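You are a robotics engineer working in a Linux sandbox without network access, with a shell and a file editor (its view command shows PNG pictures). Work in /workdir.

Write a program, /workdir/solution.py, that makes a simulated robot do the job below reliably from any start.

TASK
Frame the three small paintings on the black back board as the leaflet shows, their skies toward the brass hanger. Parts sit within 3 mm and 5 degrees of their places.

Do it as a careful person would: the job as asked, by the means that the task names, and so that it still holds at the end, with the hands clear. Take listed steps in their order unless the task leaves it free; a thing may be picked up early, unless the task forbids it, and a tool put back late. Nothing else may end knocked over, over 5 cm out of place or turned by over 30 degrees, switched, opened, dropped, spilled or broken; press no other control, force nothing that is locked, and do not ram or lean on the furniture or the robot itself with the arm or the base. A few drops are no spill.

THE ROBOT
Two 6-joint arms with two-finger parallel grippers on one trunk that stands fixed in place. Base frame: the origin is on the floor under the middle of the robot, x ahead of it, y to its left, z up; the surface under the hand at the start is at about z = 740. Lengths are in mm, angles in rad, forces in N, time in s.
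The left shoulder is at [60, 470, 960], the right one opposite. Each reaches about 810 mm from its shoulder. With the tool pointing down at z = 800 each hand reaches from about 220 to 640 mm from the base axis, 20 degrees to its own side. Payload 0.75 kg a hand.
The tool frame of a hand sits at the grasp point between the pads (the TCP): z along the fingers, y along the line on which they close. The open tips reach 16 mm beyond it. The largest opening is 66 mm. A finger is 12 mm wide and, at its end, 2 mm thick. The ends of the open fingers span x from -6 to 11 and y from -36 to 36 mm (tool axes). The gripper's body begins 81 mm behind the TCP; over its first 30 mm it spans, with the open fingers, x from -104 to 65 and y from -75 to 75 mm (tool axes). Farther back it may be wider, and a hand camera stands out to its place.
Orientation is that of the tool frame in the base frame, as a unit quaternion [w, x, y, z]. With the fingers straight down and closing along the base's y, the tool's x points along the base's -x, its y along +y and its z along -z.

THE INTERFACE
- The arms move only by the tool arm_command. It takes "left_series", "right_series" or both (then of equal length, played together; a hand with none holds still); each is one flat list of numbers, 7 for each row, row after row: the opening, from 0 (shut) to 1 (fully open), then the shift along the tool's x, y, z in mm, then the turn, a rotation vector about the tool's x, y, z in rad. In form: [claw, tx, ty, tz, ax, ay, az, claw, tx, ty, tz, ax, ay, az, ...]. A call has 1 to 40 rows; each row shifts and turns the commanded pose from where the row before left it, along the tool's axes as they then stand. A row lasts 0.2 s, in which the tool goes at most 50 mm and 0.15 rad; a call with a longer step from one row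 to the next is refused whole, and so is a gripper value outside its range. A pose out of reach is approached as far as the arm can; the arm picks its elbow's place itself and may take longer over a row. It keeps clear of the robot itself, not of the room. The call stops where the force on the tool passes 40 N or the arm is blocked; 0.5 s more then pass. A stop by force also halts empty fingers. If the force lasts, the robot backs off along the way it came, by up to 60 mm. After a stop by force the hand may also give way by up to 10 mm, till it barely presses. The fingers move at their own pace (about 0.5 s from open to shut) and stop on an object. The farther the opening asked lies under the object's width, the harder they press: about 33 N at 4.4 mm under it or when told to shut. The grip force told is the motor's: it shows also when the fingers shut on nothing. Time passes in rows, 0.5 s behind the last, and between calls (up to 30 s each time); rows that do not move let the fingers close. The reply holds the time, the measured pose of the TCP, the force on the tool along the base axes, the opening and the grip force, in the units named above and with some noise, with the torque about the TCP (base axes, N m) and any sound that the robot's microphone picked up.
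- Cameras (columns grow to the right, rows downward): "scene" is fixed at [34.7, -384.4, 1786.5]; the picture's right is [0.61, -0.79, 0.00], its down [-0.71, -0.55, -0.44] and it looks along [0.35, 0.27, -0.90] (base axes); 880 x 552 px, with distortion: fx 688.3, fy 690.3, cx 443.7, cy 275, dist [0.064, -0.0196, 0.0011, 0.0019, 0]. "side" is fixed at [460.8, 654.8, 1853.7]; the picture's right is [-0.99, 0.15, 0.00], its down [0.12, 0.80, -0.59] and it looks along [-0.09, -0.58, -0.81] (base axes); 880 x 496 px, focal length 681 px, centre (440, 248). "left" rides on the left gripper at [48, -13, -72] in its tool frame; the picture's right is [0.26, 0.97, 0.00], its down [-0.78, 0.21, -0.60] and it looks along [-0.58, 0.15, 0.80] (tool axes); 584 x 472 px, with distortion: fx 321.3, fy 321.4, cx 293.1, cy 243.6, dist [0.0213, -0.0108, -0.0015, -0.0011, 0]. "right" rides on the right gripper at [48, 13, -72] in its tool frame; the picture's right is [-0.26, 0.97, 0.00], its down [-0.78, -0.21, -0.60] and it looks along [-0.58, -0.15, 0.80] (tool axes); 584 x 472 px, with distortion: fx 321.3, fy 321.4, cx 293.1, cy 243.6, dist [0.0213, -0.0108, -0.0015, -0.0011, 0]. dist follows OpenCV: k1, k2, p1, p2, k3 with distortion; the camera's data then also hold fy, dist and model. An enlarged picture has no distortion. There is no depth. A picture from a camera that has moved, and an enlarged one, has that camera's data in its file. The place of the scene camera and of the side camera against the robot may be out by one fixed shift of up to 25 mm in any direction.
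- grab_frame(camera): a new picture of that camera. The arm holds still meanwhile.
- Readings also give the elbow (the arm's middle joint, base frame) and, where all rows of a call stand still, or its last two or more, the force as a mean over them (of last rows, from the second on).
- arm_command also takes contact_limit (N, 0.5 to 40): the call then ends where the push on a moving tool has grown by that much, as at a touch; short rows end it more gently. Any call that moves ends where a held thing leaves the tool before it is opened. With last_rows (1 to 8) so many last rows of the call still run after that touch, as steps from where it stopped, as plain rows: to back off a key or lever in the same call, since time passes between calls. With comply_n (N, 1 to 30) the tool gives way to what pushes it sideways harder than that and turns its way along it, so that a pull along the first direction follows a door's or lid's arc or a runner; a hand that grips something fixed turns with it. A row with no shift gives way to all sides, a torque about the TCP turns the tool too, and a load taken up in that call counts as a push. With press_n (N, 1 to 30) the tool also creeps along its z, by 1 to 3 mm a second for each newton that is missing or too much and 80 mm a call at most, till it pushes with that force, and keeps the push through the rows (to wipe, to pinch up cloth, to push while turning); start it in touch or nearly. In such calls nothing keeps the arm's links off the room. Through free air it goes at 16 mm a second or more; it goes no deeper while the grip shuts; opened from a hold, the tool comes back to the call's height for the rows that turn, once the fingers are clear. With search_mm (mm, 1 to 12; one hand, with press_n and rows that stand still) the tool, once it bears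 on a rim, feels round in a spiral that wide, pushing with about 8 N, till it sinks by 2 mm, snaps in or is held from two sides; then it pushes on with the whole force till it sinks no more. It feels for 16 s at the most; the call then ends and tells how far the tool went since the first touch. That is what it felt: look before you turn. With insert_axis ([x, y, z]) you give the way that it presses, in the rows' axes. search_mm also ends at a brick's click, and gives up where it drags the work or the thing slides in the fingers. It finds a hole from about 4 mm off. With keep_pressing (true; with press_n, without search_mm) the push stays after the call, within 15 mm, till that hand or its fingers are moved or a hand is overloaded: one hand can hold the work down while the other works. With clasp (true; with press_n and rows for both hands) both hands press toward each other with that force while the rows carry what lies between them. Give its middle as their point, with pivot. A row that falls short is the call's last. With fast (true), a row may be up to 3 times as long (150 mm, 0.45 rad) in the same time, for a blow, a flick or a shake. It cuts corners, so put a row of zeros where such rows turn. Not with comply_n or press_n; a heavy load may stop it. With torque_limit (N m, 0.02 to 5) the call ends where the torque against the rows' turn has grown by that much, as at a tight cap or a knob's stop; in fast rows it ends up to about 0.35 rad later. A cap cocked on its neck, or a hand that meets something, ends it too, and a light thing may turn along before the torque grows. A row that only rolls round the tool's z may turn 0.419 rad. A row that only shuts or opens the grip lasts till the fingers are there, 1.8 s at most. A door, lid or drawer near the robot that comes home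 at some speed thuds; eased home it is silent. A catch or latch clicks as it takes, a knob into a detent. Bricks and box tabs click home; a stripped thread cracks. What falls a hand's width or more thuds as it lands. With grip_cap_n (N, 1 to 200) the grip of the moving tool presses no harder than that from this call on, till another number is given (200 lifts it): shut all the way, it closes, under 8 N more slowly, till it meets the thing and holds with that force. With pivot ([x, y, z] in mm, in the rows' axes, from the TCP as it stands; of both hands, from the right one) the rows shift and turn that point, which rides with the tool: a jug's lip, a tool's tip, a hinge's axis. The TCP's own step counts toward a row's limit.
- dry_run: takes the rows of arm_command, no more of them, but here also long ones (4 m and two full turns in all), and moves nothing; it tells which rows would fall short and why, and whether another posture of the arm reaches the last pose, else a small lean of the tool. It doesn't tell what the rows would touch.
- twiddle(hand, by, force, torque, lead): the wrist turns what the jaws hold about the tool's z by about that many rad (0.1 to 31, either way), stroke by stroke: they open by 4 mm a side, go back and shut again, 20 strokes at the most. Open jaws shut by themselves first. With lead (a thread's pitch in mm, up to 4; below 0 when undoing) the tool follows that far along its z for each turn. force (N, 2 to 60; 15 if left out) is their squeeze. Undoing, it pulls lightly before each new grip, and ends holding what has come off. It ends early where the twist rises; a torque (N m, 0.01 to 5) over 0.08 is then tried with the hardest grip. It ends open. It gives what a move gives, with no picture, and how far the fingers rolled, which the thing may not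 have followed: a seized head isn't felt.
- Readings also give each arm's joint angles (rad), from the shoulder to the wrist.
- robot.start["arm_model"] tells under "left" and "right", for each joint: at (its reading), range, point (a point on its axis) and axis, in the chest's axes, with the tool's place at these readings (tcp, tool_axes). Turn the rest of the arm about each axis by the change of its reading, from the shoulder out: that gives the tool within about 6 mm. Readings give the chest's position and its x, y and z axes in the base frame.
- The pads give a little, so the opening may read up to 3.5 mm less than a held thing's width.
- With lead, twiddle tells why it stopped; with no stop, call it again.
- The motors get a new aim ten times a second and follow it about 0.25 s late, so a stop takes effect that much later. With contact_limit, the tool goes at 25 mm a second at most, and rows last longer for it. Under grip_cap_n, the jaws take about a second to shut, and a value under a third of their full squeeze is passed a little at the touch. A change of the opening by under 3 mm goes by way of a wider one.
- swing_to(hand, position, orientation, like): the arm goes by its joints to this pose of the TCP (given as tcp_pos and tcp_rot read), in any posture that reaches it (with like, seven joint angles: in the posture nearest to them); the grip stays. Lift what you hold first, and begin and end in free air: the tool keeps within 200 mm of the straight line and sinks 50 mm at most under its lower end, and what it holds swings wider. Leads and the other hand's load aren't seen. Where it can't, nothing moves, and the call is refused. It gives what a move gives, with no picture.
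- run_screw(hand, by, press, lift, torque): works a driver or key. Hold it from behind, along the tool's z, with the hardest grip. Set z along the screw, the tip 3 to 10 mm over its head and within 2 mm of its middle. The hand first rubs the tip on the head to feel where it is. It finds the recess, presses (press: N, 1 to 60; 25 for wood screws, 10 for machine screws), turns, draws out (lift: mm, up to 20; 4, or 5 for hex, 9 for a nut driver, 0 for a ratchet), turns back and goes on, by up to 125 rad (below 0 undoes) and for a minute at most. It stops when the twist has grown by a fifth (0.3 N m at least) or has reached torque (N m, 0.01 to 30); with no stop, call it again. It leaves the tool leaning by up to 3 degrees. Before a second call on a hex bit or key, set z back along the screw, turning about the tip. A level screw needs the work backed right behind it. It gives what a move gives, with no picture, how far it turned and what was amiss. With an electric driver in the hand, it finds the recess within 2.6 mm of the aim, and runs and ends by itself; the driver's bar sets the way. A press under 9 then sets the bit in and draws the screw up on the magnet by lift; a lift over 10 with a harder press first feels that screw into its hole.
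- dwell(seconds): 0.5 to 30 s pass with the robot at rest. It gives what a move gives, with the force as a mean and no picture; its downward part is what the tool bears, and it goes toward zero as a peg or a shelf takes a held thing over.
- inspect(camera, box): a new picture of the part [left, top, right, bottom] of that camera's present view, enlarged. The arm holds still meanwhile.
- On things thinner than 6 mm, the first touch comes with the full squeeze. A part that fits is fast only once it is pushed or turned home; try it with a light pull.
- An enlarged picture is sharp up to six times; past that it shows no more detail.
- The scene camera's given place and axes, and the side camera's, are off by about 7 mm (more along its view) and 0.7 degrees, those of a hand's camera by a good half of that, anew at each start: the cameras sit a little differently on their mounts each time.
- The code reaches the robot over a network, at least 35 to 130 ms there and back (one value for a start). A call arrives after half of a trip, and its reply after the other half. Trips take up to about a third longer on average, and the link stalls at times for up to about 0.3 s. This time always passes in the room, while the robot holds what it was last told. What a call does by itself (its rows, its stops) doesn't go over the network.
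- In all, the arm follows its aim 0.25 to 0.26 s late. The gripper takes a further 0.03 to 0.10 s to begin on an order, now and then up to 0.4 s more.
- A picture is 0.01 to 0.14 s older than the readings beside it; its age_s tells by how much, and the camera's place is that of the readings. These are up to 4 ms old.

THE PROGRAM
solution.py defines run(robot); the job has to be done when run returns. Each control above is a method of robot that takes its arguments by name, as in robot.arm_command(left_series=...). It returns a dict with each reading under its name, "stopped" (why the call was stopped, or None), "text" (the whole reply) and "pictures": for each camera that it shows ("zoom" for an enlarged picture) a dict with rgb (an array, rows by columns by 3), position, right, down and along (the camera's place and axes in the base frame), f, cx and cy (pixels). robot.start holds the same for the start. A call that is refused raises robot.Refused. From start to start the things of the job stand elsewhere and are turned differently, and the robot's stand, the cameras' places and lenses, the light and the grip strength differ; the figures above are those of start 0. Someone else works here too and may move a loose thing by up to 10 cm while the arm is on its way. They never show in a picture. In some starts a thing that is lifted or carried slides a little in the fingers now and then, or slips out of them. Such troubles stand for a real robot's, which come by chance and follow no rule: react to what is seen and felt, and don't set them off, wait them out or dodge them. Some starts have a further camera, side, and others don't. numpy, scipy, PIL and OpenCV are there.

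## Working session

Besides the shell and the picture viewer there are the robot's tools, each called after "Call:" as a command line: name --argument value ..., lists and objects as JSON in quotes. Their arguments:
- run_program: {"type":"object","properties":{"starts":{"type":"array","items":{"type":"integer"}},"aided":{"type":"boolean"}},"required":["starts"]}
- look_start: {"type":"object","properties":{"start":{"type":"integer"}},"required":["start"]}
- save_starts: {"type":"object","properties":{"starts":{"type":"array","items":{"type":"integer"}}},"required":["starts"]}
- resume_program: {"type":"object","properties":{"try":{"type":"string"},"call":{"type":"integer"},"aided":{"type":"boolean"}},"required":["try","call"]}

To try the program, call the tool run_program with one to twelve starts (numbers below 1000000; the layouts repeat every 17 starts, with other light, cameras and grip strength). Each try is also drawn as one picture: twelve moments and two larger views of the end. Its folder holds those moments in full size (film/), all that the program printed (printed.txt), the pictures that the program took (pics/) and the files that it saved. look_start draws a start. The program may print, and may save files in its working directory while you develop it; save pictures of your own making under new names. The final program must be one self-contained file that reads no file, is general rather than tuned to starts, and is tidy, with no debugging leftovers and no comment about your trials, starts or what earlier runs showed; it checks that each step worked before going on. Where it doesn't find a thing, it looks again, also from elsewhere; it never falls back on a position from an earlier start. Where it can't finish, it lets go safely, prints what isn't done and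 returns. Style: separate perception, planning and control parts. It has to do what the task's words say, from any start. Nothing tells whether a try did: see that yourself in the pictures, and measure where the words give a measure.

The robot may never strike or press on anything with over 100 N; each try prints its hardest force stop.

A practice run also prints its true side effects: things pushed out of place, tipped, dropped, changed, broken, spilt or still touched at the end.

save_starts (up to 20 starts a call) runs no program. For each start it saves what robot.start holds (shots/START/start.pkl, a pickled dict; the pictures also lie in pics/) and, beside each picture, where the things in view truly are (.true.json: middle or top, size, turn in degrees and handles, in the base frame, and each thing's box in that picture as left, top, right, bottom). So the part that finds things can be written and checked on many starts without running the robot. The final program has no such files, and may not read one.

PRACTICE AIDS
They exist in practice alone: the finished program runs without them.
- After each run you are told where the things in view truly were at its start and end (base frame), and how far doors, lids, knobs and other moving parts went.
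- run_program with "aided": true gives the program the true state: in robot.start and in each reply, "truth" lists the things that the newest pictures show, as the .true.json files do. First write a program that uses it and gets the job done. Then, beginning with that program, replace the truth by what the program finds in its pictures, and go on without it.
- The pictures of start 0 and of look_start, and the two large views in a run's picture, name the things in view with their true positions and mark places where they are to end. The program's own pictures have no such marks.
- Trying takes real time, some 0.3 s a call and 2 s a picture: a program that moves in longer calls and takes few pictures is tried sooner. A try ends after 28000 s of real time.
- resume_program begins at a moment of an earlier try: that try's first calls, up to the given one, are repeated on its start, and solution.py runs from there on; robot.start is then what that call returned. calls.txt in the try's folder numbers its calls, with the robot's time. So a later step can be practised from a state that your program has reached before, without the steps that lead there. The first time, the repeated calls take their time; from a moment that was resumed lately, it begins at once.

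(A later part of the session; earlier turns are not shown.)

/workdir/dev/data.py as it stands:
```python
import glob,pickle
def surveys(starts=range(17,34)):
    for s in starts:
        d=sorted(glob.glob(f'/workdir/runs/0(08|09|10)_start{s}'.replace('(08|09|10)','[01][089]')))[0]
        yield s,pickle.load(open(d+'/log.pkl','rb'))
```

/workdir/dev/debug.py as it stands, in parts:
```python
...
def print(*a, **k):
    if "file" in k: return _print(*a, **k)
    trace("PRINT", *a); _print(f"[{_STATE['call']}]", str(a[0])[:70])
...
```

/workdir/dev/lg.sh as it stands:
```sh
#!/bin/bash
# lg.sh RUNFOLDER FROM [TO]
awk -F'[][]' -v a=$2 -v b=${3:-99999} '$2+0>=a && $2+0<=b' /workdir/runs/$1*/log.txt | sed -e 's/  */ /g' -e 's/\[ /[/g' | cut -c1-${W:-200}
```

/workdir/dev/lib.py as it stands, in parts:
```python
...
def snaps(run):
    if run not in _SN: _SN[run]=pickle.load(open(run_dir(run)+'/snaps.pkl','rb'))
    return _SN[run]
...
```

```bash
cd /workdir; W=170 dev/lg.sh 044_start105 32 62 | grep -E -A1 "fit [a-z]* back"; grep MOVE runs/044_start105/log.txt | head -3; echo; W=170 dev/lg.sh 044_start110 65 100 | grep -E -A1 "fit [a-z]* back"; cd dev; python3 - <<'EOF'
from lib import *
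for run,cs in (('044_start105',(32,34,57,58,59,60)),('044_start110',(65,67,94,95,96,97))):
    sn=snaps(run)
    for c in cs:
        if c in sn: print(run,c,[(t['centre'],t['yaw']) for t in sn[c]['truth'] if 'back' in t['name']])
EOF
```

```text
[32] fit right back sup 1.00 wk 0.99 n 236 lk 0.97 v 0.51 d [-0.79 -0.48 0.06 -0.24 0.38 -0.04]
[32] surprise 2 sd [1.32 1.36 0.15 0.05 0.05 0.3 ] err [0.4 -0.1 -0. -0. 0. -0.4]
--
[34] fit right back sup 0.61 wk 0.02 n 159 lk 0.84 v 0.37 d [5.89 -1.78 -0.3 -0.09 0.12 -0.06]
[34] fit right back sup 0.94 wk 0.92 n 247 lk 0.95 v 0.36 d [5.9 -6.47 -0.31 -0.17 0.11 -0.11]
[34] surprise 214 sd [1.32 1.43 0.2 0.07 0.07 0.33] err [-2. 3.9 -0.1 -0. 0. -0.5]
--
[58] fit scene back sup 0.02 wk 0.02 n 6 lk -0.12 v 1.00 d [2.69 0.53 -0.39 0.03 0.12 0.02]
[58] fit scene back sup 0.30 wk 0.02 n 84 lk 0.20 v 1.00 d [24.94 -10.67 1.9 -0.27 0.57 0.84]
[59] fit scene fores sup 0.98 wk 0.95 n 96 lk 0.75 v 1.00 d [0.03 0.01 -0.17 0.09 -0.26 -0. ]
[30] MOVE back board right lean 12 off 70 cost 15.8 (array([460.,  20.]), np.float64(-120.0))
[66] MOVE back board left lean -12 off 0 cost 15.2 (array([460.,  20.]), np.float64(-120.0))
[88] MOVE lake painting left lean 10 off -4 cost 3.4 place

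[65] fit right back sup 0.99 wk 0.98 n 166 lk 0.96 v 0.37 d [1.13 0.46 -0.48 0.04 -0.06 0.06]
[65] surprise 3 sd [1.55 1.13 0.14 0.05 0.04 0.23] err [-2.8 5.8 -0.1 0. 0. 0.1]
--
[67] fit right back sup 0.17 wk 0.02 n 41 lk 0.52 v 0.31 d [1.91 2.29 0.72 0.05 0.18 0.28]
[67] fit right back sup 0.97 wk 0.96 n 204 lk 0.92 v 0.33 d [13.57 3.42 -0.03 0. 0.12 0.1 ]
[67] surprise 555 sd [1.65 1.2 0.2 0.07 0.06 0.29] err [-5.5 4.6 -0.1 0. 0. 0.2]
--
[96] fit scene back sup 0.39 wk 0.18 n 99 lk 0.16 v 1.00 d [4.3 5.73 2.24 -0.33 -0.71 2.73]
[96] fit scene back sup 0.50 wk 0.36 n 127 lk 0.55 v 1.00 d [-18.52 5.52 -0.54 0.03 0.12 3.09]
[97] fit scene fores sup 0.99 wk 0.99 n 183 lk 0.77 v 1.00 d [0.52 0.61 -2.46 0.13 0.05 0.02]
044_start105 32 [([517.0, -7.0, 750.0], -172.0)]
044_start105 34 [([507.0, 2.0, 751.0], -172.0)]
044_start105 57 [([478.0, 47.0, 750.0], -171.0)]
044_start105 58 [([478.0, 47.0, 750.0], -171.0)]
044_start105 59 [([478.0, 47.0, 750.0], -171.0)]
044_start105 60 [([478.0, 47.0, 750.0], -171.0)]
044_start110 65 [([528.0, -69.0, 750.0], -85.0)]
044_start110 67 [([534.0, -85.0, 751.0], -85.0)]
044_start110 95 [([546.0, -132.0, 750.0], -82.0)]
044_start110 96 [([546.0, -132.0, 750.0], -82.0)]
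044_start110 97 [([546.0, -132.0, 750.0], -82.0)]
```

```bash
cd /workdir; W=330 dev/lg.sh 044_start123 236 346 | grep -v -E "SEAT scene|SHIFT scene| mv "; grep mount runs/044_start123/log.txt | tail -3; cat dev/s3.py
```

```text
[236] fit right field* sup 0.97 wk 0.90 n 94 lk 0.59 v 0.82 d [-0.92 -0.17 0.16 -0.06 0.95 -0.25]
[236] surprise 6 sd [0.2 0.17 0.32 0.51 0.24 0.14] err [2.3 2.8 -0.1 -0.1 0.7 -0.1]
[240] fit right back sup 1.00 wk 1.00 n 106 lk 0.86 v 0.16 d [-0.02 0.22 -0.24 0.25 0.24 -0.11]
[240] surprise 1 sd [0.72 0.52 0.14 0.05 0.04 0.11] err [-2.1 3.3 -0. 0. 0. 0.5]
[240] fit right field* sup 0.81 wk 0.30 n 77 lk 0.72 v 0.82 d [-1.01 -0.12 -0.31 -0.4 0.33 -0.05]
[240] fit right field* sup 0.90 wk 0.70 n 86 lk 0.70 v 0.80 d [-2.54 0.08 -0.02 0.46 0.33 -0.08]
[240] surprise 91 sd [0.26 0.19 0.37 0.65 0.3 0.14] err [1.5 0.8 -0.5 0.2 0.3 0.1]
[243] fit right back sup 0.99 wk 0.99 n 107 lk 0.79 v 0.19 d [0.26 0.25 -0.42 -0.25 -0.12 -0.12]
[243] surprise 2 sd [0.71 0.51 0.14 0.05 0.04 0.11] err [-2.1 3.3 -0. 0. 0. 0.5]
[243] fit right field* sup 0.89 wk 0.61 n 84 lk 0.71 v 0.80 d [-0.41 0.07 0.24 0.26 -0.24 0.06]
[243] surprise 1 sd [0.2 0.14 0.28 0.5 0.23 0.1 ] err [1.4 0.8 -0.4 0.1 -0. -0.4]
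[247] creep True 4 z 764.0 -0.8,0.2,8.4/2 -0.3,-1.1,6.6/-1 -0.5,-2.4,3.1/-1 -0.1,0.2,2.3/1 -0.1,0.1,-0.1/1
[248] fit right back sup 0.99 wk 0.99 n 109 lk 0.77 v 0.19 d [0.26 0.28 -0.12 -0.25 -0.05 -0.12]
[248] surprise 2 sd [0.7 0.51 0.14 0.05 0.04 0.11] err [-2. 3.3 -0. 0. 0. 0.5]
[248] fit right field* sup 0.91 wk 0.70 n 86 lk 0.70 v 0.80 d [-0.22 0.03 0.14 0.11 -0.11 0.04]
[248] surprise 0 sd [0.17 0.12 0.23 0.42 0.19 0.08] err [1.2 0.6 0. 0.3 -0.1 -0.4]
[271] creep False 23 z 751.0 -0.1,0.6,13.1/2 -0.3,0.3,11.2/2 -0.2,0.1,8.8/2 0.5,0.3,7.2/2 0.4,0.9,7.0/6 1.1,0.4,5.7/-5 1.2,0.2,5.2/-10 1.4,-0.0,4.8/-13 1.5,-0.3,3.5/-13 1.3,-0.3,2.4/-9 1.3,-0.3,2.3/-9 1.2,-0.3,2.3/-7 1.2,-0.2,2.3/-7 1.2,-0.1,2.3/-7 1.2,-0.1,2.1/-7 1.2,0.0,2.0/-9 1.1,0.0,2.0/-9 1.1,0.0,2.0/-9 1.1,0.0,2.0/-9 1.0,0
[272] pushed 4 [422. -93.3 773.5]
[273] fit right back sup 0.99 wk 0.99 n 116 lk 0.89 v 0.18 d [-0.02 0.25 -0.08 -0.21 0. -0.11]
[273] surprise 1 sd [0.7 0.51 0.14 0.05 0.04 0.11] err [-0.6 3. -0. 0. 0. 0.5]
[273] fit right field* sup 0.85 wk 0.81 n 82 lk 0.75 v 0.81 d [0.48 -0.04 2.06 -0.54 2.42 0.68]
[273] surprise 130 sd [0.27 0.17 0.36 0.55 0.31 0.15] err [1.5 0.6 3.5 0.5 2.6 0.6]
[276] fit right back sup 0.96 wk 0.95 n 91 lk 0.86 v 0.15 d [2.24 -0.17 -0.29 -0.11 -0.02 0.13]
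[276] surprise 19 sd [0.69 0.51 0.14 0.04 0.04 0.1 ] err [-3.2 3.7 -0.1 0. 0. 0.5]
[276] fit right field* sup 0.92 wk 0.80 n 86 lk 0.72 v 0.80 d [-1.5 -0.02 -0.08 -0.14 2.12 -0.51]
[276] surprise 2 sd [0.33 0.16 0.38 0.54 0.34 0.14] err [0.6 2.1 2.1 0.1 2.4 0.1]
[279] fit right back sup 1.00 wk 1.00 n 92 lk 0.84 v 0.18 d [0.84 -0.13 0.06 -0.13 -0.03 -0.25]
[279] surprise 5 sd [0.69 0.51 0.14 0.04 0.04 0.1 ] err [-3.1 3.7 -0.1 0. 0. 0.5]
[279] fit right field* sup 0.93 wk 0.80 n 88 lk 0.73 v 0.80 d [-0.01 -0.02 -0.03 -0.02 0.02 -0.02]
[279] surprise 0 sd [0.24 0.12 0.27 0.42 0.24 0.1 ] err [1.3 2.5 -0.2 0.3 -0.1 -0.5]
[283] creep True 4 z 764.0 1.5,0.2,9.7/1 -0.9,-0.7,8.7/2 -0.7,-0.7,6.8/2 -1.4,-2.2,2.0/2 -0.8,-2.0,-0.3/3
[284] fit right back sup 0.99 wk 0.99 n 108 lk 0.91 v 0.17 d [0.36 -0.03 0.33 -0.15 0.11 -0.17]
[284] surprise 3 sd [0.69 0.51 0.14 0.04 0.04 0.1 ] err [-3.1 3.7 -0.1 0. 0. 0.4]
[284] fit right field* sup 0.91 wk 0.75 n 86 lk 0.74 v 0.80 d [-0.03 -0.01 -0.03 -0.01 -0.03 0. ]
[284] surprise 0 sd [0.2 0.1 0.22 0.36 0.19 0.08] err [1.3 2.1 0.8 -0.2 -0.3 -0.3]
[308] creep False 24 z 751.0 -0.3,-1.2,12.9/4 -0.6,-1.6,12.6/3 -0.1,-0.3,10.3/3 -0.1,-0.4,8.6/4 0.1,-0.2,7.5/8 0.2,0.2,6.3/10 0.3,0.4,6.2/5 0.7,0.9,6.2/-2 0.9,1.0,6.0/-5 1.2,1.1,5.8/-11 1.3,0.8,5.5/-13 1.5,0.7,5.5/-18 1.5,0.5,5.2/-19 1.5,0.2,5.2/-19 1.5,0.1,5.1/-19 1.6,0.0,4.9/-20 1.5,-0.1,4.7/-21 1.0,-0.9,2.6/-5 1.0,-0.9,2.2/-5
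[309] pushed 4 [420.9 -93.7 773.5]
[310] fit right back sup 1.00 wk 1.00 n 113 lk 0.93 v 0.18 d [0.32 0.03 -0.02 -0.17 0.14 -0.15]
[310] surprise 2 sd [0.69 0.5 0.13 0.04 0.04 0.1 ] err [-3. 3.7 -0.1 0. 0. 0.4]
[310] fit right field* sup 0.72 wk 0.66 n 69 lk 0.78 v 0.80 d [0.35 -0.08 1.82 -0.2 2.69 0.38]
[310] surprise 108 sd [0.31 0.16 0.34 0.52 0.31 0.15] err [1.3 2.2 3.7 0.1 2.5 0.6]
[313] fit right back sup 1.00 wk 1.00 n 106 lk 0.85 v 0.13 d [0.77 0.3 -0.46 0.18 0.14 -0.05]
[313] surprise 4 sd [0.68 0.5 0.13 0.04 0.04 0.1 ] err [-3. 3.7 -0.1 0. 0. 0.4]
[313] fit right field* sup 0.93 wk 0.90 n 88 lk 0.74 v 0.80 d [-1.36 0.01 -0.25 -0.18 2.15 -0.3 ]
[313] surprise 2 sd [0.38 0.16 0.36 0.5 0.31 0.14] err [0.7 1.7 1.9 -0.6 2.1 -0.6]
[316] fit right back sup 0.99 wk 0.96 n 97 lk 0.89 v 0.17 d [0.71 -0.21 0.07 -0.1 -0.08 -0.06]
[316] surprise 3 sd [0.68 0.5 0.13 0.04 0.04 0.1 ] err [-2.9 3.7 -0.1 0. 0. 0.4]
[316] fit right field* sup 0.92 wk 0.80 n 87 lk 0.74 v 0.80 d [0.17 -0.02 -0.02 -0.01 0.09 -0.05]
[316] surprise 0 sd [0.28 0.12 0.26 0.38 0.22 0.1 ] err [1.4 2.2 -0.2 0.2 -0.1 0. ]
[323] creep True 7 z 764.0 2.5,0.5,9.7/-7 2.0,0.2,9.6/-9 2.2,0.0,7.9/-11 1.2,0.6,7.6/-11 0.5,1.1,7.1/-11 -1.2,-0.6,3.9/-10 -1.0,-1.7,1.9/-11 -1.3,-2.7,-1.3/-11
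[324] fit right back sup 0.99 wk 0.98 n 110 lk 0.91 v 0.16 d [0.16 -0.04 0.08 -0.1 0.08 -0.1 ]
[324] surprise 1 sd [0.68 0.5 0.13 0.04 0.04 0.1 ] err [-2.9 3.7 -0.1 0. 0. 0.4]
[324] fit right field* sup 0.92 wk 0.76 n 87 lk 0.75 v 0.80 d [-0.02 -0.01 0. 0. -0.06 0.01]
[324] surprise 0 sd [0.23 0.1 0.21 0.33 0.18 0.08] err [0.8 2.6 0.5 -0.4 -0.1 -0.1]
[339] creep True 15 z 751.0 -1.0,-2.0,11.6/-10 -1.1,-1.4,11.0/-10 0.0,-0.1,10.2/-8 0.1,0.5,9.4/-8 0.5,1.1,7.3/-8 0.6,1.5,7.3/-6 0.7,1.7,6.8/-6 0.8,1.7,6.8/-6 0.7,1.6,6.9/-6 0.8,1.5,6.9/-6 0.7,1.3,7.0/-8 0.6,1.3,7.1/-8 0.6,1.2,7.1/-9 -2.2,-3.0,3.5/-7 -2.8,-3.8,1.0/-9 -2.8,-3.7,0.8/-8
[340] pushed 4 [415.1 -94.1 770.7]
[341] fit right back sup 0.98 wk 0.98 n 109 lk 0.90 v 0.17 d [2.87 -0.44 0.29 -0.13 0.18 -0.25]
[341] surprise 44 sd [0.81 0.72 0.2 0.06 0.06 0.21] err [-2.2 3.1 -0.1 -0. 0.1 0.2]
[341] fit right field* sup 0.92 wk 0.80 n 87 lk 0.74 v 0.80 d [-0.01 -0.01 0.31 -0.03 0.23 0.05]
[341] surprise 2 sd [0.2 0.09 0.19 0.29 0.16 0.07] err [1.1 1.3 -0.6 0.2 -0.1 0.1]
[346] fit right back sup 1.00 wk 1.00 n 261 lk 0.86 v 0.47 d [0.58 -0.02 0.23 -0.02 0.05 0.05]
[346] surprise 1 sd [0.76 0.64 0.19 0.06 0.06 0.16] err [-2. 3.1 -0.1 -0. 0.1 0.2]
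[346] fit right field sup 0.99 wk 0.98 n 71 lk 0.86 v 0.99 d [0.12 -0.34 0.22 -0.05 0.07 0.03]
[346] SHIFT right field painting [70. 0.] 0.4 sup 0.99 wk 0.98 n 71
[346] SEAT right field painting True shift 0.4
[346] MOVE long moulding right lean 0 off 19 cost 3.2 place
[24]   mount right True [ 0.63  1.06 -8.72 -0.14  0.06  0.1 ] joints [0. 0. 0. 0. 0. 0.]
[26]   mount right True [ 0.61  0.97 -8.77 -0.2   0.07  0.11] joints [  6.   1.  -0. -27. -10. -57.]
[28]   mount right True [ 0.62  0.87 -8.78 -0.26  0.07  0.13] joints [  6.   2.  -1. -27.  -8. -57.]
# creeps: how they end
import glob,re,sys,collections
C=collections.Counter(); steps=[]
for f in sorted(sum((glob.glob(f'/workdir/runs/{r}*/log.txt') for r in sys.argv[1:]),[])):
    L=open(f).read().split('\n'); run=[]
    for i,l in enumerate(L):
        m=re.match(r'\[(\d+)\]\s+creep (\w+) (\d+) z ([\d.]+) (.*)',l)
        if not m: continue
        z=float(m[4]); H=[float(h.split('/')[0].split(',')[2]) for h in m[5].split()]
        kind='final' if z==751 else 'pre' if z in (767,764) and 'fit' in L[i+1] and 'back' in L[i+1] else 'lay' if z<745 else 'reach'
        early=H[-1]>1.0
        C[kind,early]+=1
        if early and kind!='lay': print(f.split('/')[-2],m[1],kind,' '.join(f'{h:.1f}' for h in H))
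print(sorted(C.items()))
```

```bash
cd /workdir && wc -l src/*.py && cat src/70_job.py
```

```text
   100 src/00_head.py
    50 src/10_shapes.py
   110 src/15_things.py
    65 src/20_kin.py
   273 src/30_edges.py
   137 src/35_search.py
    52 src/37_table.py
   171 src/40_world.py
   239 src/45_eyes.py
   469 src/50_plan.py
   133 src/60_control.py
   397 src/70_job.py
  2196 total


# ======================================================================================================
# The job
# ======================================================================================================

PARKED = np.array([-1.05, -0.43, 1.99, 0.0, 1.58, 0.0])
CARRY_HEIGHT = 55.0
IN_HAND = spread((0.6, 1.0, 0.6), (1.0, 0.4, 1.0))
SEARCH_POINTS = [(x, y) for y in (250, 0, -250, -500) for x in (340, 560)]
FEELING_OFFSETS = ((0, 0), (2, 0), (-2, 0), (0, 1.5), (0, -1.5))
ASKEW_FROM = 2.5
MOST_REFITS = 4
MOST_SETBACKS = 24
MOST_STEPS = 80


class Job:
    def __init__(self, robot):
        self.robot, self.world = robot, World()
        self.arms = {side: Arm(robot, self.world, side) for side in SIDES}
        self.eyes = Eyes(robot, self.world)
        self.planner, self.move, self.calibrated, self.setbacks = None, None, set(), 0
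        self.survey_due, self.search_due, self.inspection_due, self.handled = True, True, True, False
        self.found_askew = []

    # ----- moving about -----

    def go(self, side, tool):
        """Travel above the things: first up if need be, then by a clear route."""
        arm = self.arms[side]
        if arm.tool[2, 3] < TABLE + 100:
            arm.rise(TABLE + 115 - arm.tool[2, 3])
        arm.follow((self.planner.route if self.planner else path_between)(side, arm.tool, tool))

    def park(self, side):
        arm = self.arms[side]
        if np.abs(arm.joints - PARKED).max() > 0.1:
            if arm.tool[2, 3] < TABLE + 200:
                self.go(side, gaze(side, (min(arm.tool[0, 3], 450), arm.tool[1, 3]), 340))
            arm.set_opening(FULL_OPENING)
            arm.swing(PARKED)

    def make_room_for(self, side):
        self.park(SIDES[1 - SIDES.index(side)])

    # ----- looking -----

    def survey(self):
        """With the arms out of the way, check all things in the fixed cameras and look for those that are lost."""
        world, eyes = self.world, self.eyes
        for side in SIDES:
            self.park(side)
        picture = eyes.take("scene")
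        eyes.review(picture)
        for name in eyes.fixed[1:]:
            if world.lost:
                eyes.seek(eyes.take(name))
        if self.planner is None:
            known = [(thing.kind, world.pose_of(thing)) for thing in world.things if thing.known]
            if not known:
                raise Trouble("nothing was found on the table")
            self.planner = Planner(world, TableMap(picture, world.camera(picture), known))
        self.planner.blocked.clear()
        self.survey_due, self.search_due, self.handled = False, True, False

    def search(self):
        """Look for lost things with the hands' cameras: where a picture gave a hint of one, and all over the table."""
        eyes, points, visited = self.eyes, list(SEARCH_POINTS), []
        while self.world.lost and (points or eyes.hints) and len(visited) < 2 * len(SEARCH_POINTS):
            point = np.array((eyes.hints or points).pop(0))
            side = nearer_side(pose((*point, 0)))
            view = self.planner.view_of(side, point)
            if view is not None and all(np.linalg.norm(point - other) > 40 for other in visited):
                visited.append(point)
                self.make_room_for(side)
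                self.go(side, view)
                eyes.seek(eyes.take(side), area_around(point, 180))
        self.search_due = False

    def inspect(self):
        """Look at the finished frame from several sides: a part that is raised may look right from one of them."""
        world, eyes, findings = self.world, self.eyes, []
        for side, view in self.planner.slanted_views(world.pose_of(world.board)[:3, 3]):
            self.make_room_for(side)
            self.go(side, view)
            picture = eyes.take(side)
            for part in world.seated if eyes.track(picture, world.board) else []:
                fit, shift = eyes.seat_fit(picture, part)
                if shift > ASKEW_FROM:
                    findings.append((shift, part, world.camera(picture) @ fit.at))
        if findings:
            _, part, at = max(findings, key=lambda finding: finding[0])
            world.lay(part, at, SEAT_WIDTHS[-1])
            self.found_askew.append(part)
            raise Trouble(f"the {part.kind.name} sits askew")
        self.inspection_due = False

    def calibrate(self, side):
        """Learn an arm's joint errors from a few looks at the board and its surroundings."""
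        world, eyes = self.world, self.eyes
        middle = world.pose_of(world.board)[:3, 3]
        self.make_room_for(side)
        for look, view in enumerate(((330, -0.2, 0), (270, -0.1, 0.5), (270, -0.3, -0.5))):
            self.arms[side].travel(gaze(side, middle, *view))
            picture = eyes.take(side)
            eyes.calibrate(picture)
            tracked = look > 0 and eyes.track(picture, world.board)
            if not tracked and not eyes.find(picture, world.board, area_around(middle, 140)):
                raise Trouble("the board is not where it was seen")
            self.track_others(picture, world.board)
        self.calibrated.add(side)

    def track_others(self, picture, but):
        for thing in self.world.things:
            if thing.loose and thing is not but and self.eyes.in_view(picture, thing) > 0.8:
                self.eyes.track(picture, thing, [spread(0.7, 0.5)])

    def look_at(self, side, thing, needed=True):
        """Refine a thing's pose from the hand. Raises Trouble if it has moved by much, or is needed and not seen."""
        before, picture = self.world.pose_of(thing), self.eyes.take(side)
        if not self.eyes.track(picture, thing) and needed:
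            thing.known = thing is self.world.board
            raise Trouble(f"the {thing.kind.name} is not where it was seen")
        step = difference(before, self.world.pose_of(thing))
        if np.linalg.norm(step[:3]) > 20 or np.linalg.norm(step[3:]) > deg(10):
            raise Trouble(f"the {thing.kind.name} has moved")
        return picture

    def check_grip(self, part, picture):
        if not self.eyes.track(picture, part, GRIP_WIDTHS):
            raise Trouble(f"the {part.kind.name} is not in the hand as it was")

    def sits(self, move):
        """Look from above whether a part sits at its place."""
        world, arm = self.world, self.arms[move.side]
        arm.set_opening(FULL_OPENING)
        view = within_reach(move.side, raised(world.pose_of(world.board) @ move.place @ move.grasp, 90))
        if distance_between(arm.tool, view) < 30:
            arm.travel(view)
        else:
            self.go(move.side, view)
        move.thing.place = move.place
        return self.eyes.check_seat(self.look_at(move.side, world.board, needed=False), move.thing)

    # ----- handling -----

    def opening_for(self, move):
        return self.planner.opening_around(move.thing, move.width)

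    def reach_for(self, move):
        """Bring the open fingers down around a thing, looking at it on the way."""
        world, arm, thing = self.world, self.arms[move.side], move.thing
        arm.set_opening(FULL_OPENING)
        self.go(move.side, within_reach(move.side, raised(world.pose_of(thing) @ move.grasp, 120)))
        self.track_others(self.look_at(move.side, thing), thing)
        arm.travel(raised(world.pose_of(thing) @ move.grasp, 40))
        self.look_at(move.side, thing)
        arm.set_opening(self.opening_for(move))
        grasp, self.handled = world.pose_of(thing) @ self.planner.squeezed_in(thing, move.grasp[None])[0][0], True
        arm.travel(raised(grasp, 24))
        arm.creep(raised(grasp, 1), tolerance=2.0)
        if arm.tool[2, 3] > grasp[2, 3] + 5:
            raise Trouble(f"the fingers did not get down around the {thing.kind.name}")

    def close_on(self, move):
        arm = self.arms[move.side]
        arm.grip(0)
        if not -4 < arm.opening - move.width < 2:
            raise Trouble(f"the fingers did not close on the {move.thing.kind.name}")

    def take(self, move):
        world, arm, part = self.world, self.arms[move.side], move.thing
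        self.reach_for(move)
        self.close_on(move)
        held = inverse(arm.tool) @ world.pose_of(part)
        square = Rotation.from_rotvec(np.cross(held[:3, 1], (0, np.sign(held[1, 1]), 0))).as_matrix()
        world.hold(part, move.side, pose(held[:3, 3] * (1, 0, 1), square @ held[:3, :3]), IN_HAND)
        if not move.tip:
            self.check_grip(part, self.eyes.take(move.side))

    def tool_for(self, part, at):
        return within_reach(part.holder, at @ inverse(self.world.in_hand(part)), REACH + 6)

    def carry(self, part, at):
        """Lift a held part and bring it, level, over a pose."""
        arm = self.arms[part.holder]
        arm.travel(self.tool_for(part, flattened(self.world.pose_of(part), TABLE + CARRY_HEIGHT)))
        goal = self.tool_for(part, flattened(at, TABLE + CARRY_HEIGHT))
        load = apply(self.world.in_hand(part), outline_of(part.kind))
        arm.follow(self.planner.route(part.holder, arm.tool, goal, load))

    def let_go(self, move):
        world, arm = self.world, self.arms[move.side]
        arm.relax()
        world.lay(move.thing, world.pose_of(move.thing), spread(1.5, 1.5))
        arm.grip(self.opening_for(move))
        arm.rise(30, pace=2.5)

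    def lower(self, move, goal):
        """Lower a held part the last of its way to the table."""
        world, part = self.world, move.thing
        self.arms[move.side].creep(goal, world.in_hand(part), 5.0, 200)
        if world.pose_of(part)[2, 3] > goal[2, 3] + 8 and len(self.planner.blocked) < 3:
            self.planner.blocked.append((part.kind, move.spot))
            raise Trouble(f"something lies where the {part.kind.name} was to be laid")

    def lay_down(self, move):
        world, arm, part = self.world, self.arms[move.side], move.thing
        self.carry(part, move.spot)
        self.eyes.track(self.eyes.take(move.side), part, GRIP_WIDTHS)
        for height in (35, 14):
            arm.travel(self.tool_for(part, raised(move.spot, height)))
        self.lower(move, raised(move.spot, -1))
        self.let_go(move)
        world.lay(part, flattened(world.pose_of(part), TABLE), LIES_FLAT)

    def tip_over(self, move):
        """Tip a held moulding over its edge till it falls on by itself, and draw the fingers out."""
        world, arm, part = self.world, self.arms[move.side], move.thing
        self.carry(part, move.spot)
        arm.follow([self.tool_for(part, raised(move.spot @ tipped(part.kind, share), CARRY_HEIGHT - 35 * share))
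                    for share in eased(18)])
        self.lower(move, move.spot @ tipped(part.kind, 1))
        world.lay(part, move.spot, MOVED_FLAT)
        part.known, self.survey_due = False, True
        arm.grip(move.width + 6)
        arm.follow([arm.tool @ pose((0, 0, -50 * share)) for share in eased(14)])

    def insert(self, move):
        """Lower a held part over its block or pins, feeling about if it lands on them.

        A moulding comes down a little outside its place till its ends are between its neighbours' mitres.
        """
        world, arm, part = self.world, self.arms[move.side], move.thing
        is_painting = part.kind in PAINTINGS
        rim, reach = (BLOCK_TOP if is_painting else PIN_TOP) - SLAB, 85 if part.kind is LONG else 45

        def place_at(x, y, height):
            return world.pose_of(world.board) @ move.place @ pose((x, y, height))

        def look(needed=False):
            self.check_grip(part, self.look_at(move.side, world.board, needed))

        def height():
            return apply(inverse(place_at(0, 0, 0)) @ world.pose_of(part), corners_of(part.kind))[:, 2].max()

        has_neighbours = any({part.kind, other.kind} == {LONG, SHORT} for other in world.seated)
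        view, outside = place_at(0, 0 if is_painting else 36, 70), -4 if has_neighbours else 0
        self.carry(part, view)
        for _ in range(3):
            arm.travel(self.tool_for(part, view))
            look(needed=True)
            arm.travel(self.tool_for(part, place_at(0, outside, 35)))
            arm.travel(self.tool_for(part, place_at(0, outside, rim + 16)))
            look()
            arm.creep(place_at(0, outside, rim + 6), world.in_hand(part), 1.2, reach)
            look()
            if height() > rim + 14:
                raise Trouble(f"something is in the way of the {part.kind.name}")
            for x, y in FEELING_OFFSETS:
                arm.creep(place_at(x, y, 0), world.in_hand(part), 0.9, reach, 10 if x or y else 24, LIGHT_LAG)
                if height() < rim - 2:
                    break
            arm.push(4)
            look()
            if height() < rim - 2 and world.misfit(part, move.place) < 10:
                return
            arm.rise(30)
            world.loosen(part, SLID_IN_HAND / 4)
        raise Trouble(f"the {part.kind.name} does not go into its place")

    def fit_in(self, move):
        if move.thing not in self.found_askew and self.world.misfit(move.thing, move.place) < 12 and self.sits(move):
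            return
        self.take(move)
        self.insert(move)
        self.let_go(move)
        if not self.sits(move):
            raise Trouble(f"the {move.thing.kind.name} does not sit at its place")

    def slide(self, move, grasp):
        """Move the hand as if it slid a thing over the table to its spot."""
        start = self.world.pose_of(move.thing)
        count = int((distance_between(start, move.spot) + 150 * abs(turn_between(start, move.spot))) / 10) + 2
        self.arms[move.side].follow([blend(start, move.spot, share) @ grasp for share in eased(count)], free=False)
        self.arms[move.side].relax()

    def drag_board(self, move):
        world, arm, board = self.world, self.arms[move.side], self.world.board
        self.reach_for(move)
        arm.push(1.5)
        self.close_on(move)
        grasp = inverse(world.pose_of(board)) @ arm.tool
        self.slide(move, grasp)
        world.lay(board, flattened(arm.tool @ inverse(grasp), TABLE), LIES_FLAT + spread((2.5, 2.5, 0), (0, 0, 2.5)))
        arm.grip(self.opening_for(move))
        arm.rise(100)
        self.look_at(move.side, board)

    def pull(self, move):
        """Draw a part over the table with the shut fingers pressed on its top."""
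        world, arm, part = self.world, self.arms[move.side], move.thing
        arm.set_opening(FULL_OPENING)
        self.go(move.side, within_reach(move.side, world.pose_of(part) @ move.grasp @ pose((0, 0, -130))))
        self.look_at(move.side, part)
        arm.set_opening(0)
        touch = world.pose_of(part) @ move.grasp
        arm.travel(within_reach(move.side, raised(touch, 45), REACH))
        arm.travel(raised(touch, 8))
        arm.creep(raised(touch, -6), tolerance=4.0, reach=0, lag=LIGHT_LAG)
        self.slide(move, raised(move.grasp, -8))
        arm.rise(60)
        part.known, self.survey_due = False, True

    # ----- the course of the job -----

    def do(self, move):
        self.inspection_due = True
        self.make_room_for(move.side)
        if move.thing is self.world.board:
            self.drag_board(move)
        elif move.width == 0:
            self.pull(move)
        elif move.tip:
            self.take(move)
            self.tip_over(move)
        elif move.place is None:
            self.take(move)
            self.lay_down(move)
        else:
            self.fit_in(move)

    def free_hands(self):
        """After a setback: lay down what is still held, and take the fingers off what they touch."""
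        world, move = self.world, self.move
        arm, thing = self.arms[move.side], move.thing
        if thing.holder and arm.opening > move.width - 8:
            move = self.planner.lay_aside(thing, world.pose_of(world.board), DEAD_END)
            self.lay_down(move or Move(0, thing, thing.holder, None, self.move.width,
                                       spot=flattened(world.pose_of(thing), TABLE)))
        elif thing.holder:
            world.lay(thing, flattened(world.pose_of(thing), TABLE), LIES_FLAT)
            thing.known = False
        elif move.width and arm.opening > move.width - 8:
            arm.grip(max(self.opening_for(move), min(arm.opening + 6, FULL_OPENING)))
        self.move = None

    def step(self):
        """Do the next thing that is due. Returns False once nothing more can be done."""
        world = self.world
        if self.move:
            self.free_hands()
        elif self.survey_due or self.handled and not self.planner.open_places():
            self.survey()
        elif world.board.known and len(self.calibrated) < len(SIDES):
            self.calibrate(next(side for side in SIDES if side not in self.calibrated))
        elif world.lost and self.search_due:
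            self.search()
        elif self.inspection_due and not self.planner.open_places():
            self.inspect()
        else:
            self.move = self.planner.next_move() if world.board.known and self.planner.open_places() else None
            if not self.move:
                self.survey_due = self.handled
                return self.survey_due
            self.do(self.move)
            self.move = None
        return True

    def attempt(self, action):
        """Run an action. After a setback the things are looked at again, and the grasp that failed is distrusted."""
        try:
            return action()
        except (Trouble, ValueError, self.robot.Refused) as trouble:
            print(f"Setback: {trouble}.")
            self.setbacks, self.survey_due = self.setbacks + 1, True
            if self.move:
                self.planner.failures.append(self.move)
            return True

    def run(self):
        for _ in range(MOST_STEPS):
            if self.setbacks >= MOST_SETBACKS or len(self.found_askew) > MOST_REFITS or not self.attempt(self.step):
                break
        for _ in range(4):
            if self.move:
                self.attempt(self.free_hands)
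        for side in SIDES:
            self.attempt(lambda: self.park(side))
        missing = [part.kind.name + ("" if part.known else " (not found)") for part in self.world.parts
                   if part.place is None]
        print("Not done, these parts are not in place: " + ", ".join(missing) if missing else "The triptych is framed.")


def run(robot):
    Job(robot).run()
```

```bash
cd /workdir && cat dev/build.py && cat dev/judge.py && cat dev/ed.py && ls dev runs | head -120
```

```text
import glob,sys
s=''.join(open(f).read() for f in sorted(glob.glob('/workdir/src/*.py')))
for extra in sys.argv[1:]: s+=open('/workdir/dev/'+extra+'.py').read()
open('/workdir/solution.py','w').write(s); compile(s,'solution.py','exec'); print(len(s.splitlines()),'lines')
import os,runpy; os.makedirs('/tmp/chk',exist_ok=True); os.chdir('/tmp/chk'); assert 'run' in runpy.run_path('/workdir/solution.py')
"""judge.py < text : checks the 'truly, at the end' lines pasted on stdin."""
import re, sys, numpy as np
for line in sys.stdin:
    if "at the end" not in line: continue
    T = [(n.strip(), np.array(eval(p)), float(a)) for n, p, a in re.findall(r"[:;] ([a-z ]+) middle (\[[^]]*\]), turned (-?[\d.]+)", line)]
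    _, b, ya = T[0]; c, s = np.cos(np.radians(ya)), np.sin(np.radians(ya)); R = np.array([[c, -s], [s, c]]); o = b[:2] - R @ (0, 13)
    print("; ".join(f"{n.split()[0]} {(R.T @ (p[:2] - o)).round().astype(int)} z{p[2]:.0f} {(a - ya + 180) % 360 - 180:.0f}" for n, p, a in T[1:8]))
def sub(f,a,b,n=1):
    s=open('/workdir/src/'+f).read(); assert s.count(a)>=1,(f,a); assert n==0 or s.count(a)==n,(f,a,s.count(a)); open('/workdir/src/'+f,'w').write(s.replace(a,b))
def between(f,a,b,new):
    s=open('/workdir/src/'+f).read(); i=s.index(a); j=s.index(b,i) if b else len(s); open('/workdir/src/'+f,'w').write(s[:i]+new+s[j:])
dev:
a.txt
b.txt
base0.py
build.py
data.py
debug.py
e1.py
e2.py
e3.py
e4.py
ed.py
edge.py
exp1.py
final_v1.py
final_v2.py
finished.py
g0.py
g1.py
g10.py
g2.pkl
g2.py
g3.py
g4.pkl
g4.py
g5.py
g6.pkl
g6.py
g7.pkl
g7.py
g8.py
g9.py
geo.py
judge.py
k0.py
k1.py
lay.pkl
lg.sh
lib.py
mont.py
p0.py
p1.py
p10.py
p11.py
p2.py
p3.pkl
p3.py
p4.py
p5.py
p6.py
p7.py
p8.py
p9.py
q1.py
q2.pkl
q2.py
q3.py
q4.py
q5.py
r1.py
reach0.py
s1.py
s2.py
s3.py
t1.py
t2.py
t3.py
t4.py
t5.py
t6.py
t7.py
t8.py
t9.py
tumble.py
u1.py
u2.py
u3.py
util.py
views.py
vw.sh

runs:
002_start13
003_start0
004_start0
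005_start0
006_start0
007_start0
007_start12
007_start15
008_start17
009_start18
009_start19
009_start20
009_start21
009_start22
009_start23
009_start24
009_start25
009_start26
009_start27
009_start28
009_start29
010_start30
010_start31
010_start32
010_start33
011_start17
012_start17
013_start17
014_start17
015_start17
016_start18
017_start18
018_start18
019_start17
020_start17
021_start19
021_start31
022_start19
```

```bash
cd /workdir && cat src/45_eyes.py
```

```text
# ======================================================================================================
# Perception: looking at the things
# ======================================================================================================

WORK_AREA = (212, 830, -760, 540)
SEATED_WITHIN = 1.3
SEAT_WIDTHS = (spread((1, 1, 1.5), (1, 0.7, 0.5)), spread(4, (8, 4, 3)))
BOARD_WIDTHS = (spread(0.7, 0.5), spread((7, 7, 0.7), (0.5, 0.5, 4)))
PART_WIDTHS = (spread(0.7, 0.5), spread((7, 7, 2), (2, 2, 4)))
GRIP_WIDTHS = (spread(0.3, 0.3), spread((5, 1, 3), (1, 5, 1)), spread((14, 1.5, 7), (2, 12, 2)))
ROUGH_SHAPE = spread((0.3, 0.3, 1), (4, 1.5, 0.1))


def area_around(point, half):
    return point[0] - half, point[0] + half, point[1] - half, point[1] + half


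class Eyes:
    """Takes pictures, fits the things' shapes to them and passes what it finds on to the world."""

    def __init__(self, robot, world):
        self.robot, self.world = robot, world
        self.gains = {name: np.ones(3) for name in SIDES + FIXED_CAMERAS}
        self.fixed = [name for name in FIXED_CAMERAS if name in robot.start["pictures"]]
        self.tool_in_camera, self.hints = {}, []
        for side in SIDES:
            picture = self.prepare(Picture(side, robot.start["pictures"][side]))
            self.tool_in_camera[side] = inverse(picture.told) @ forward(side, world.read_joints[side])
            self.calibrate(picture)

    def take(self, name):
        """A new picture. That of a hand also tells where the arm has come to rest since its last reading."""
        world, picture = self.world, Picture(name, self.robot.grab_frame(camera=name)["pictures"][name])
        if name in SIDES:
            tool = picture.told @ self.tool_in_camera[name]
            world.note_reading(name, sharpened(name, world.read_joints[name], tool), world.opening[name])
        return self.prepare(picture)

    def prepare(self, picture):
        gains = table_gains(picture, self.world.camera(picture), list(self.bodies(picture).values()))
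        if gains is not None:
            self.gains[picture.name] = gains
        picture.balance(self.gains[picture.name])
        return picture

    def zoom(self, picture, points):
        """An enlarged picture of some points given in the camera's frame."""
        pixels = picture.distort(picture.project(points))
        size = np.array([picture.width, picture.height])
        half = size * min(max((np.ptp(pixels, axis=0) / size).max(), 1 / 6), 1) / 2
        middle = np.clip((pixels.min(0) + pixels.max(0)) / 2, half, size - half)
        box = [float(value) for value in np.r_[np.ceil(middle - half), np.floor(middle + half)]]
        zoom = Picture(picture.name, self.robot.inspect(camera=picture.name, box=box)["pictures"]["zoom"])
        zoom.balance(self.gains[picture.name])
        return zoom

    def close_up(self, picture, kind, at, margin):
        """A picture fit for measuring a kind at a pose: a fixed camera's is enlarged, a hand's is good as it is."""
        if picture.name in SIDES:
            return picture
        x, y = kind.bounds + margin
        return self.zoom(picture, apply(at, ring(rectangle(-x, x, -y, y), 10)))

    def bodies(self, picture):
        """All known things in the camera's frame, and the fingers of the hand that bears the camera."""
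        world, back = self.world, inverse(self.world.camera(picture))
        bodies = {thing: Body(thing.kind.solids, back @ world.pose_of(thing), thing.holder is not None)
                  for thing in world.things if thing.known}
        if picture.name in SIDES:
            bodies[picture.name] = Body(fingers(world.opening[picture.name]), inverse(world.value[picture.name]), True)
        return bodies

    def load_of(self, thing):
        return self.world.seated if thing is self.world.board else []

    def others(self, picture, thing):
        return [body for key, body in self.bodies(picture).items() if key not in [thing] + self.load_of(thing)]

    def fit(self, picture, thing, kind, at, covariance):
        """Fit a thing, with what sits on it, from a starting pose. The fit also gets a likeness and a share in view."""
        own = [Body(kind.solids, at)] + [Body(part.kind.solids, at @ part.place) for part in self.load_of(thing)]
        everything = own + self.others(picture, thing)
        fit = fit_bodies(picture, everything, list(range(len(own))), at, covariance)
        fit.kind, (fit.likeness, fit.in_view) = kind, likeness(picture, everything, 0, kind)
        if kind is not kind.upright:
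            fit.weaken(ROUGH_SHAPE)
        return fit

    def accept(self, picture, thing, fit):
        """Take in a fit. If it is too surprising, the thing rather than the camera is held to have moved."""
        world = self.world
        for movement in (SETTLED_IN_HAND, SLID_IN_HAND, MOVED_ANYHOW) if thing.holder else (MOVED_FLAT, MOVED_ANYHOW):
            if world.surprise(picture, thing, fit) > 36:
                world.loosen(thing, movement)
        world.absorb(lambda: world.expect(picture, thing), fit)

    def best_fit(self, picture, thing, at, covariances):
        """Fit with wider and wider covariances till the edges agree. Returns the best fit, or None if all are poor."""
        fits = []
        for covariance in covariances:
            fits.append(self.fit(picture, thing, thing.kind, at, covariance))
            if fits[-1].support > 0.7 and fits[-1].weakest > 0.6:
                break
        fit = max(fits, key=lambda fit: fit.support + 0.3 * fit.weakest - 0.04 * fits.index(fit))
        least = 0.5 if fit.likeness < 0.55 else 0.35 if thing.loose and thing is not self.world.board else 0
        return fit if fit.support > 0.6 and fit.count > 12 and fit.weakest > least else None

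    def track(self, picture, thing, widths=None):
        """Refine a thing's pose where it is expected. Returns whether the picture shows it there."""
        at, doubt = self.world.expect(picture, thing)[0], self.world.doubt(picture, thing)
        widths = widths or (BOARD_WIDTHS if thing is self.world.board else PART_WIDTHS)
        fit = self.best_fit(picture, thing, at, [2 * doubt + width for width in widths])
        if fit:
            self.accept(picture, thing, fit)
        return fit is not None

    def in_view(self, picture, thing):
        """The share of a thing that the picture should show."""
        bodies = self.bodies(picture)
        return likeness(picture, list(bodies.values()), list(bodies).index(thing), thing.kind)[1]

    def identify(self, picture, thing, at, tilts):
        """The best fit near a pose, either way round, or None if it does not convince.

        The tilts, in degrees, tell how far the pose may be off. A thing seen before may have rolled over since.
        A fit that only nearly convinces is kept as a hint of where to look more closely.
        """
        def both_ways(kind, start):
            covariance = spread((5, 5, 8), (*tilts, 2.5))
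            return [self.fit(picture, thing, kind, start @ flat_pose(0, 0, 0, flip), covariance) for flip in (0, np.pi)]

        def best_of(fits):
            return max(fits, key=lambda fit: merit(picture, fit))

        upright = thing.kind.upright
        fit = best_of(both_ways(upright, at))
        if thing.seen_before and not (fit.support > 0.9 and fit.weakest > 0.8 and fit.likeness > 0.75):
            fit = best_of([fit] + [other for kind in upright.rolled for other in both_ways(kind, at)])
            fit = best_of([fit] + both_ways(fit.kind, fit.at))
        found = self.world.camera(picture) @ fit.at
        if self.is_double(thing, found):
            return None
        if convinces(fit):
            return fit
        if fit.support > 0.7 and fit.count > 20:
            self.hints.append(found[:2, 3])
        return None

    def find(self, picture, thing, area=WORK_AREA):
        """Search a picture for a thing, which may lie on the table or rest on others. Returns whether it is found."""
        world, camera, upright = self.world, self.world.camera(picture), thing.kind.upright
        load = [(part.kind, part.place) for part in self.load_of(thing)]
        guesses = [guess for guess in candidates(picture, camera, upright, load, area, self.others(picture, thing))
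                   if not self.is_double(thing, guess)]
        for guess in guesses[:6]:
            rest = guess if thing is world.board else world.resting(thing, guess, camera[:3, 3])
            close = self.close_up(picture, upright, inverse(camera) @ rest, 25)
            flat = self.identify(close, thing, inverse(camera) @ guess, (2, 2) if close.name in SIDES else (0.8, 0.8))
            perched = rest[2, 3] > TABLE + 1 and self.identify(close, thing, inverse(camera) @ rest, (12, 3))
            fit = max(filter(None, (flat, perched)), key=lambda fit: merit(close, fit), default=None)
            if fit:
                thing.kind, found = fit.kind, camera @ fit.at
                if fit is perched:
                    world.lay(thing, found, spread((30, 30, 6), (12, 4, 10)))
                elif not thing.known or abs(wrap(yaw_of(found) - yaw_of(world.pose_of(thing)))) > deg(20):
                    world.lay(thing, flattened(found, TABLE), MOVED_FLAT)
                self.accept(close, thing, fit)
                return True
        return False

    def is_double(self, thing, guess):
        """Whether a guess for a moulding lies along another moulding that is known already."""
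        for other in self.world.parts:
            if other.known and other is not thing and {thing.kind.upright, other.kind.upright} <= {LONG, SHORT}:
                relative = inverse(self.world.pose_of(other)) @ guess
                if abs(relative[1, 0]) < 0.2 and box_distance(relative[:3, 3], other.kind.half) < 4:
                    return True
        return False

    def seat_fit(self, picture, part):
        """A part's fit on the board and how far from its place it seems to lie; None and zero if it isn't made out."""
        wanted = self.world.expect(picture, self.world.board)[0] @ part.place
        fit = self.best_fit(picture, part, wanted, SEAT_WIDTHS)
        return fit, fit.apparent_shift(wanted) if fit else 0.0

    def check_seat(self, picture, part):
        """Measure a part against its place. If it does not sit there, it counts as loose from now on."""
        fit, shift = self.seat_fit(picture, part)
        if fit and shift < SEATED_WITHIN:
            return True
        self.world.lay(part, self.world.pose_of(part), SEAT_WIDTHS[-1])
        if fit:
            self.accept(picture, part, fit)
        return False

    def review(self, picture):
        """Check all things in a picture that should show them, and search it for those that are lost."""
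        world, self.hints = self.world, []
        for thing in [thing for thing in world.things if thing.loose]:
            close = self.close_up(picture, thing.kind, world.expect(picture, thing)[0], 25)
            thing.known = self.track(close, thing)
            if thing is world.board and thing.known:
                for part in world.seated:
                    self.check_seat(close, part)
        self.seek(picture)

    def seek(self, picture, area=WORK_AREA):
        """Search for all lost things; each one that is found makes the search for the others easier."""
        while any([self.find(picture, thing, area) for thing in self.world.lost]):
            pass

    def calibrate(self, picture):
        """Find where a hand's camera truly sits from the outline of the fingers in its picture."""
        world, side = self.world, picture.name
        solids, at = fingers(world.opening[side]), inverse(world.value[side])
        edges = EdgeSamples(picture, [Body(solids, at)], [0], 1.0)
        inward = cast_rays([Body(solids, at)], picture.rays(edges.pixels + edges.normal))[1][:, 0] == 0
        outward, wedge = edges.normal * np.where(inward, -1, 1)[:, None], edges.solid < 2
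        shift = np.zeros(3)
        for step, gap in ((2.0, 6), (0.7, 2.5)):
            shifts = shift + step * np.array(list(itertools.product(range(-6, 7), repeat=3)))
            pixels = picture.project(apply(at, edges.local[wedge] + shifts[:, None]))
            outer, inner = (picture.sample(pixels + sign * gap * outward[wedge]).mean(-1) for sign in (1, -1))
            contrast = np.tanh(3 * (outer - inner) / (outer + inner + 10)) * picture.contains(pixels, gap)
            shift = shifts[contrast.sum(1).argmax()]
        at = at @ pose(shift)
        fit = fit_bodies(picture, [Body(solids[:2], at), Body(solids[2:], at)], [0], at, spread(1.0, 0.3))
        fit.weaken(spread(0.5, 0.5))

        def expectation():
            slope = np.zeros((6, len(world.covariance)))
            slope[:, world.rows[side]] = -adjoint(world.value[side])
            return inverse(world.value[side]), slope

        if fit.support > 0.6:
            world.absorb(expectation, fit)
        return fit.support > 0.6
```

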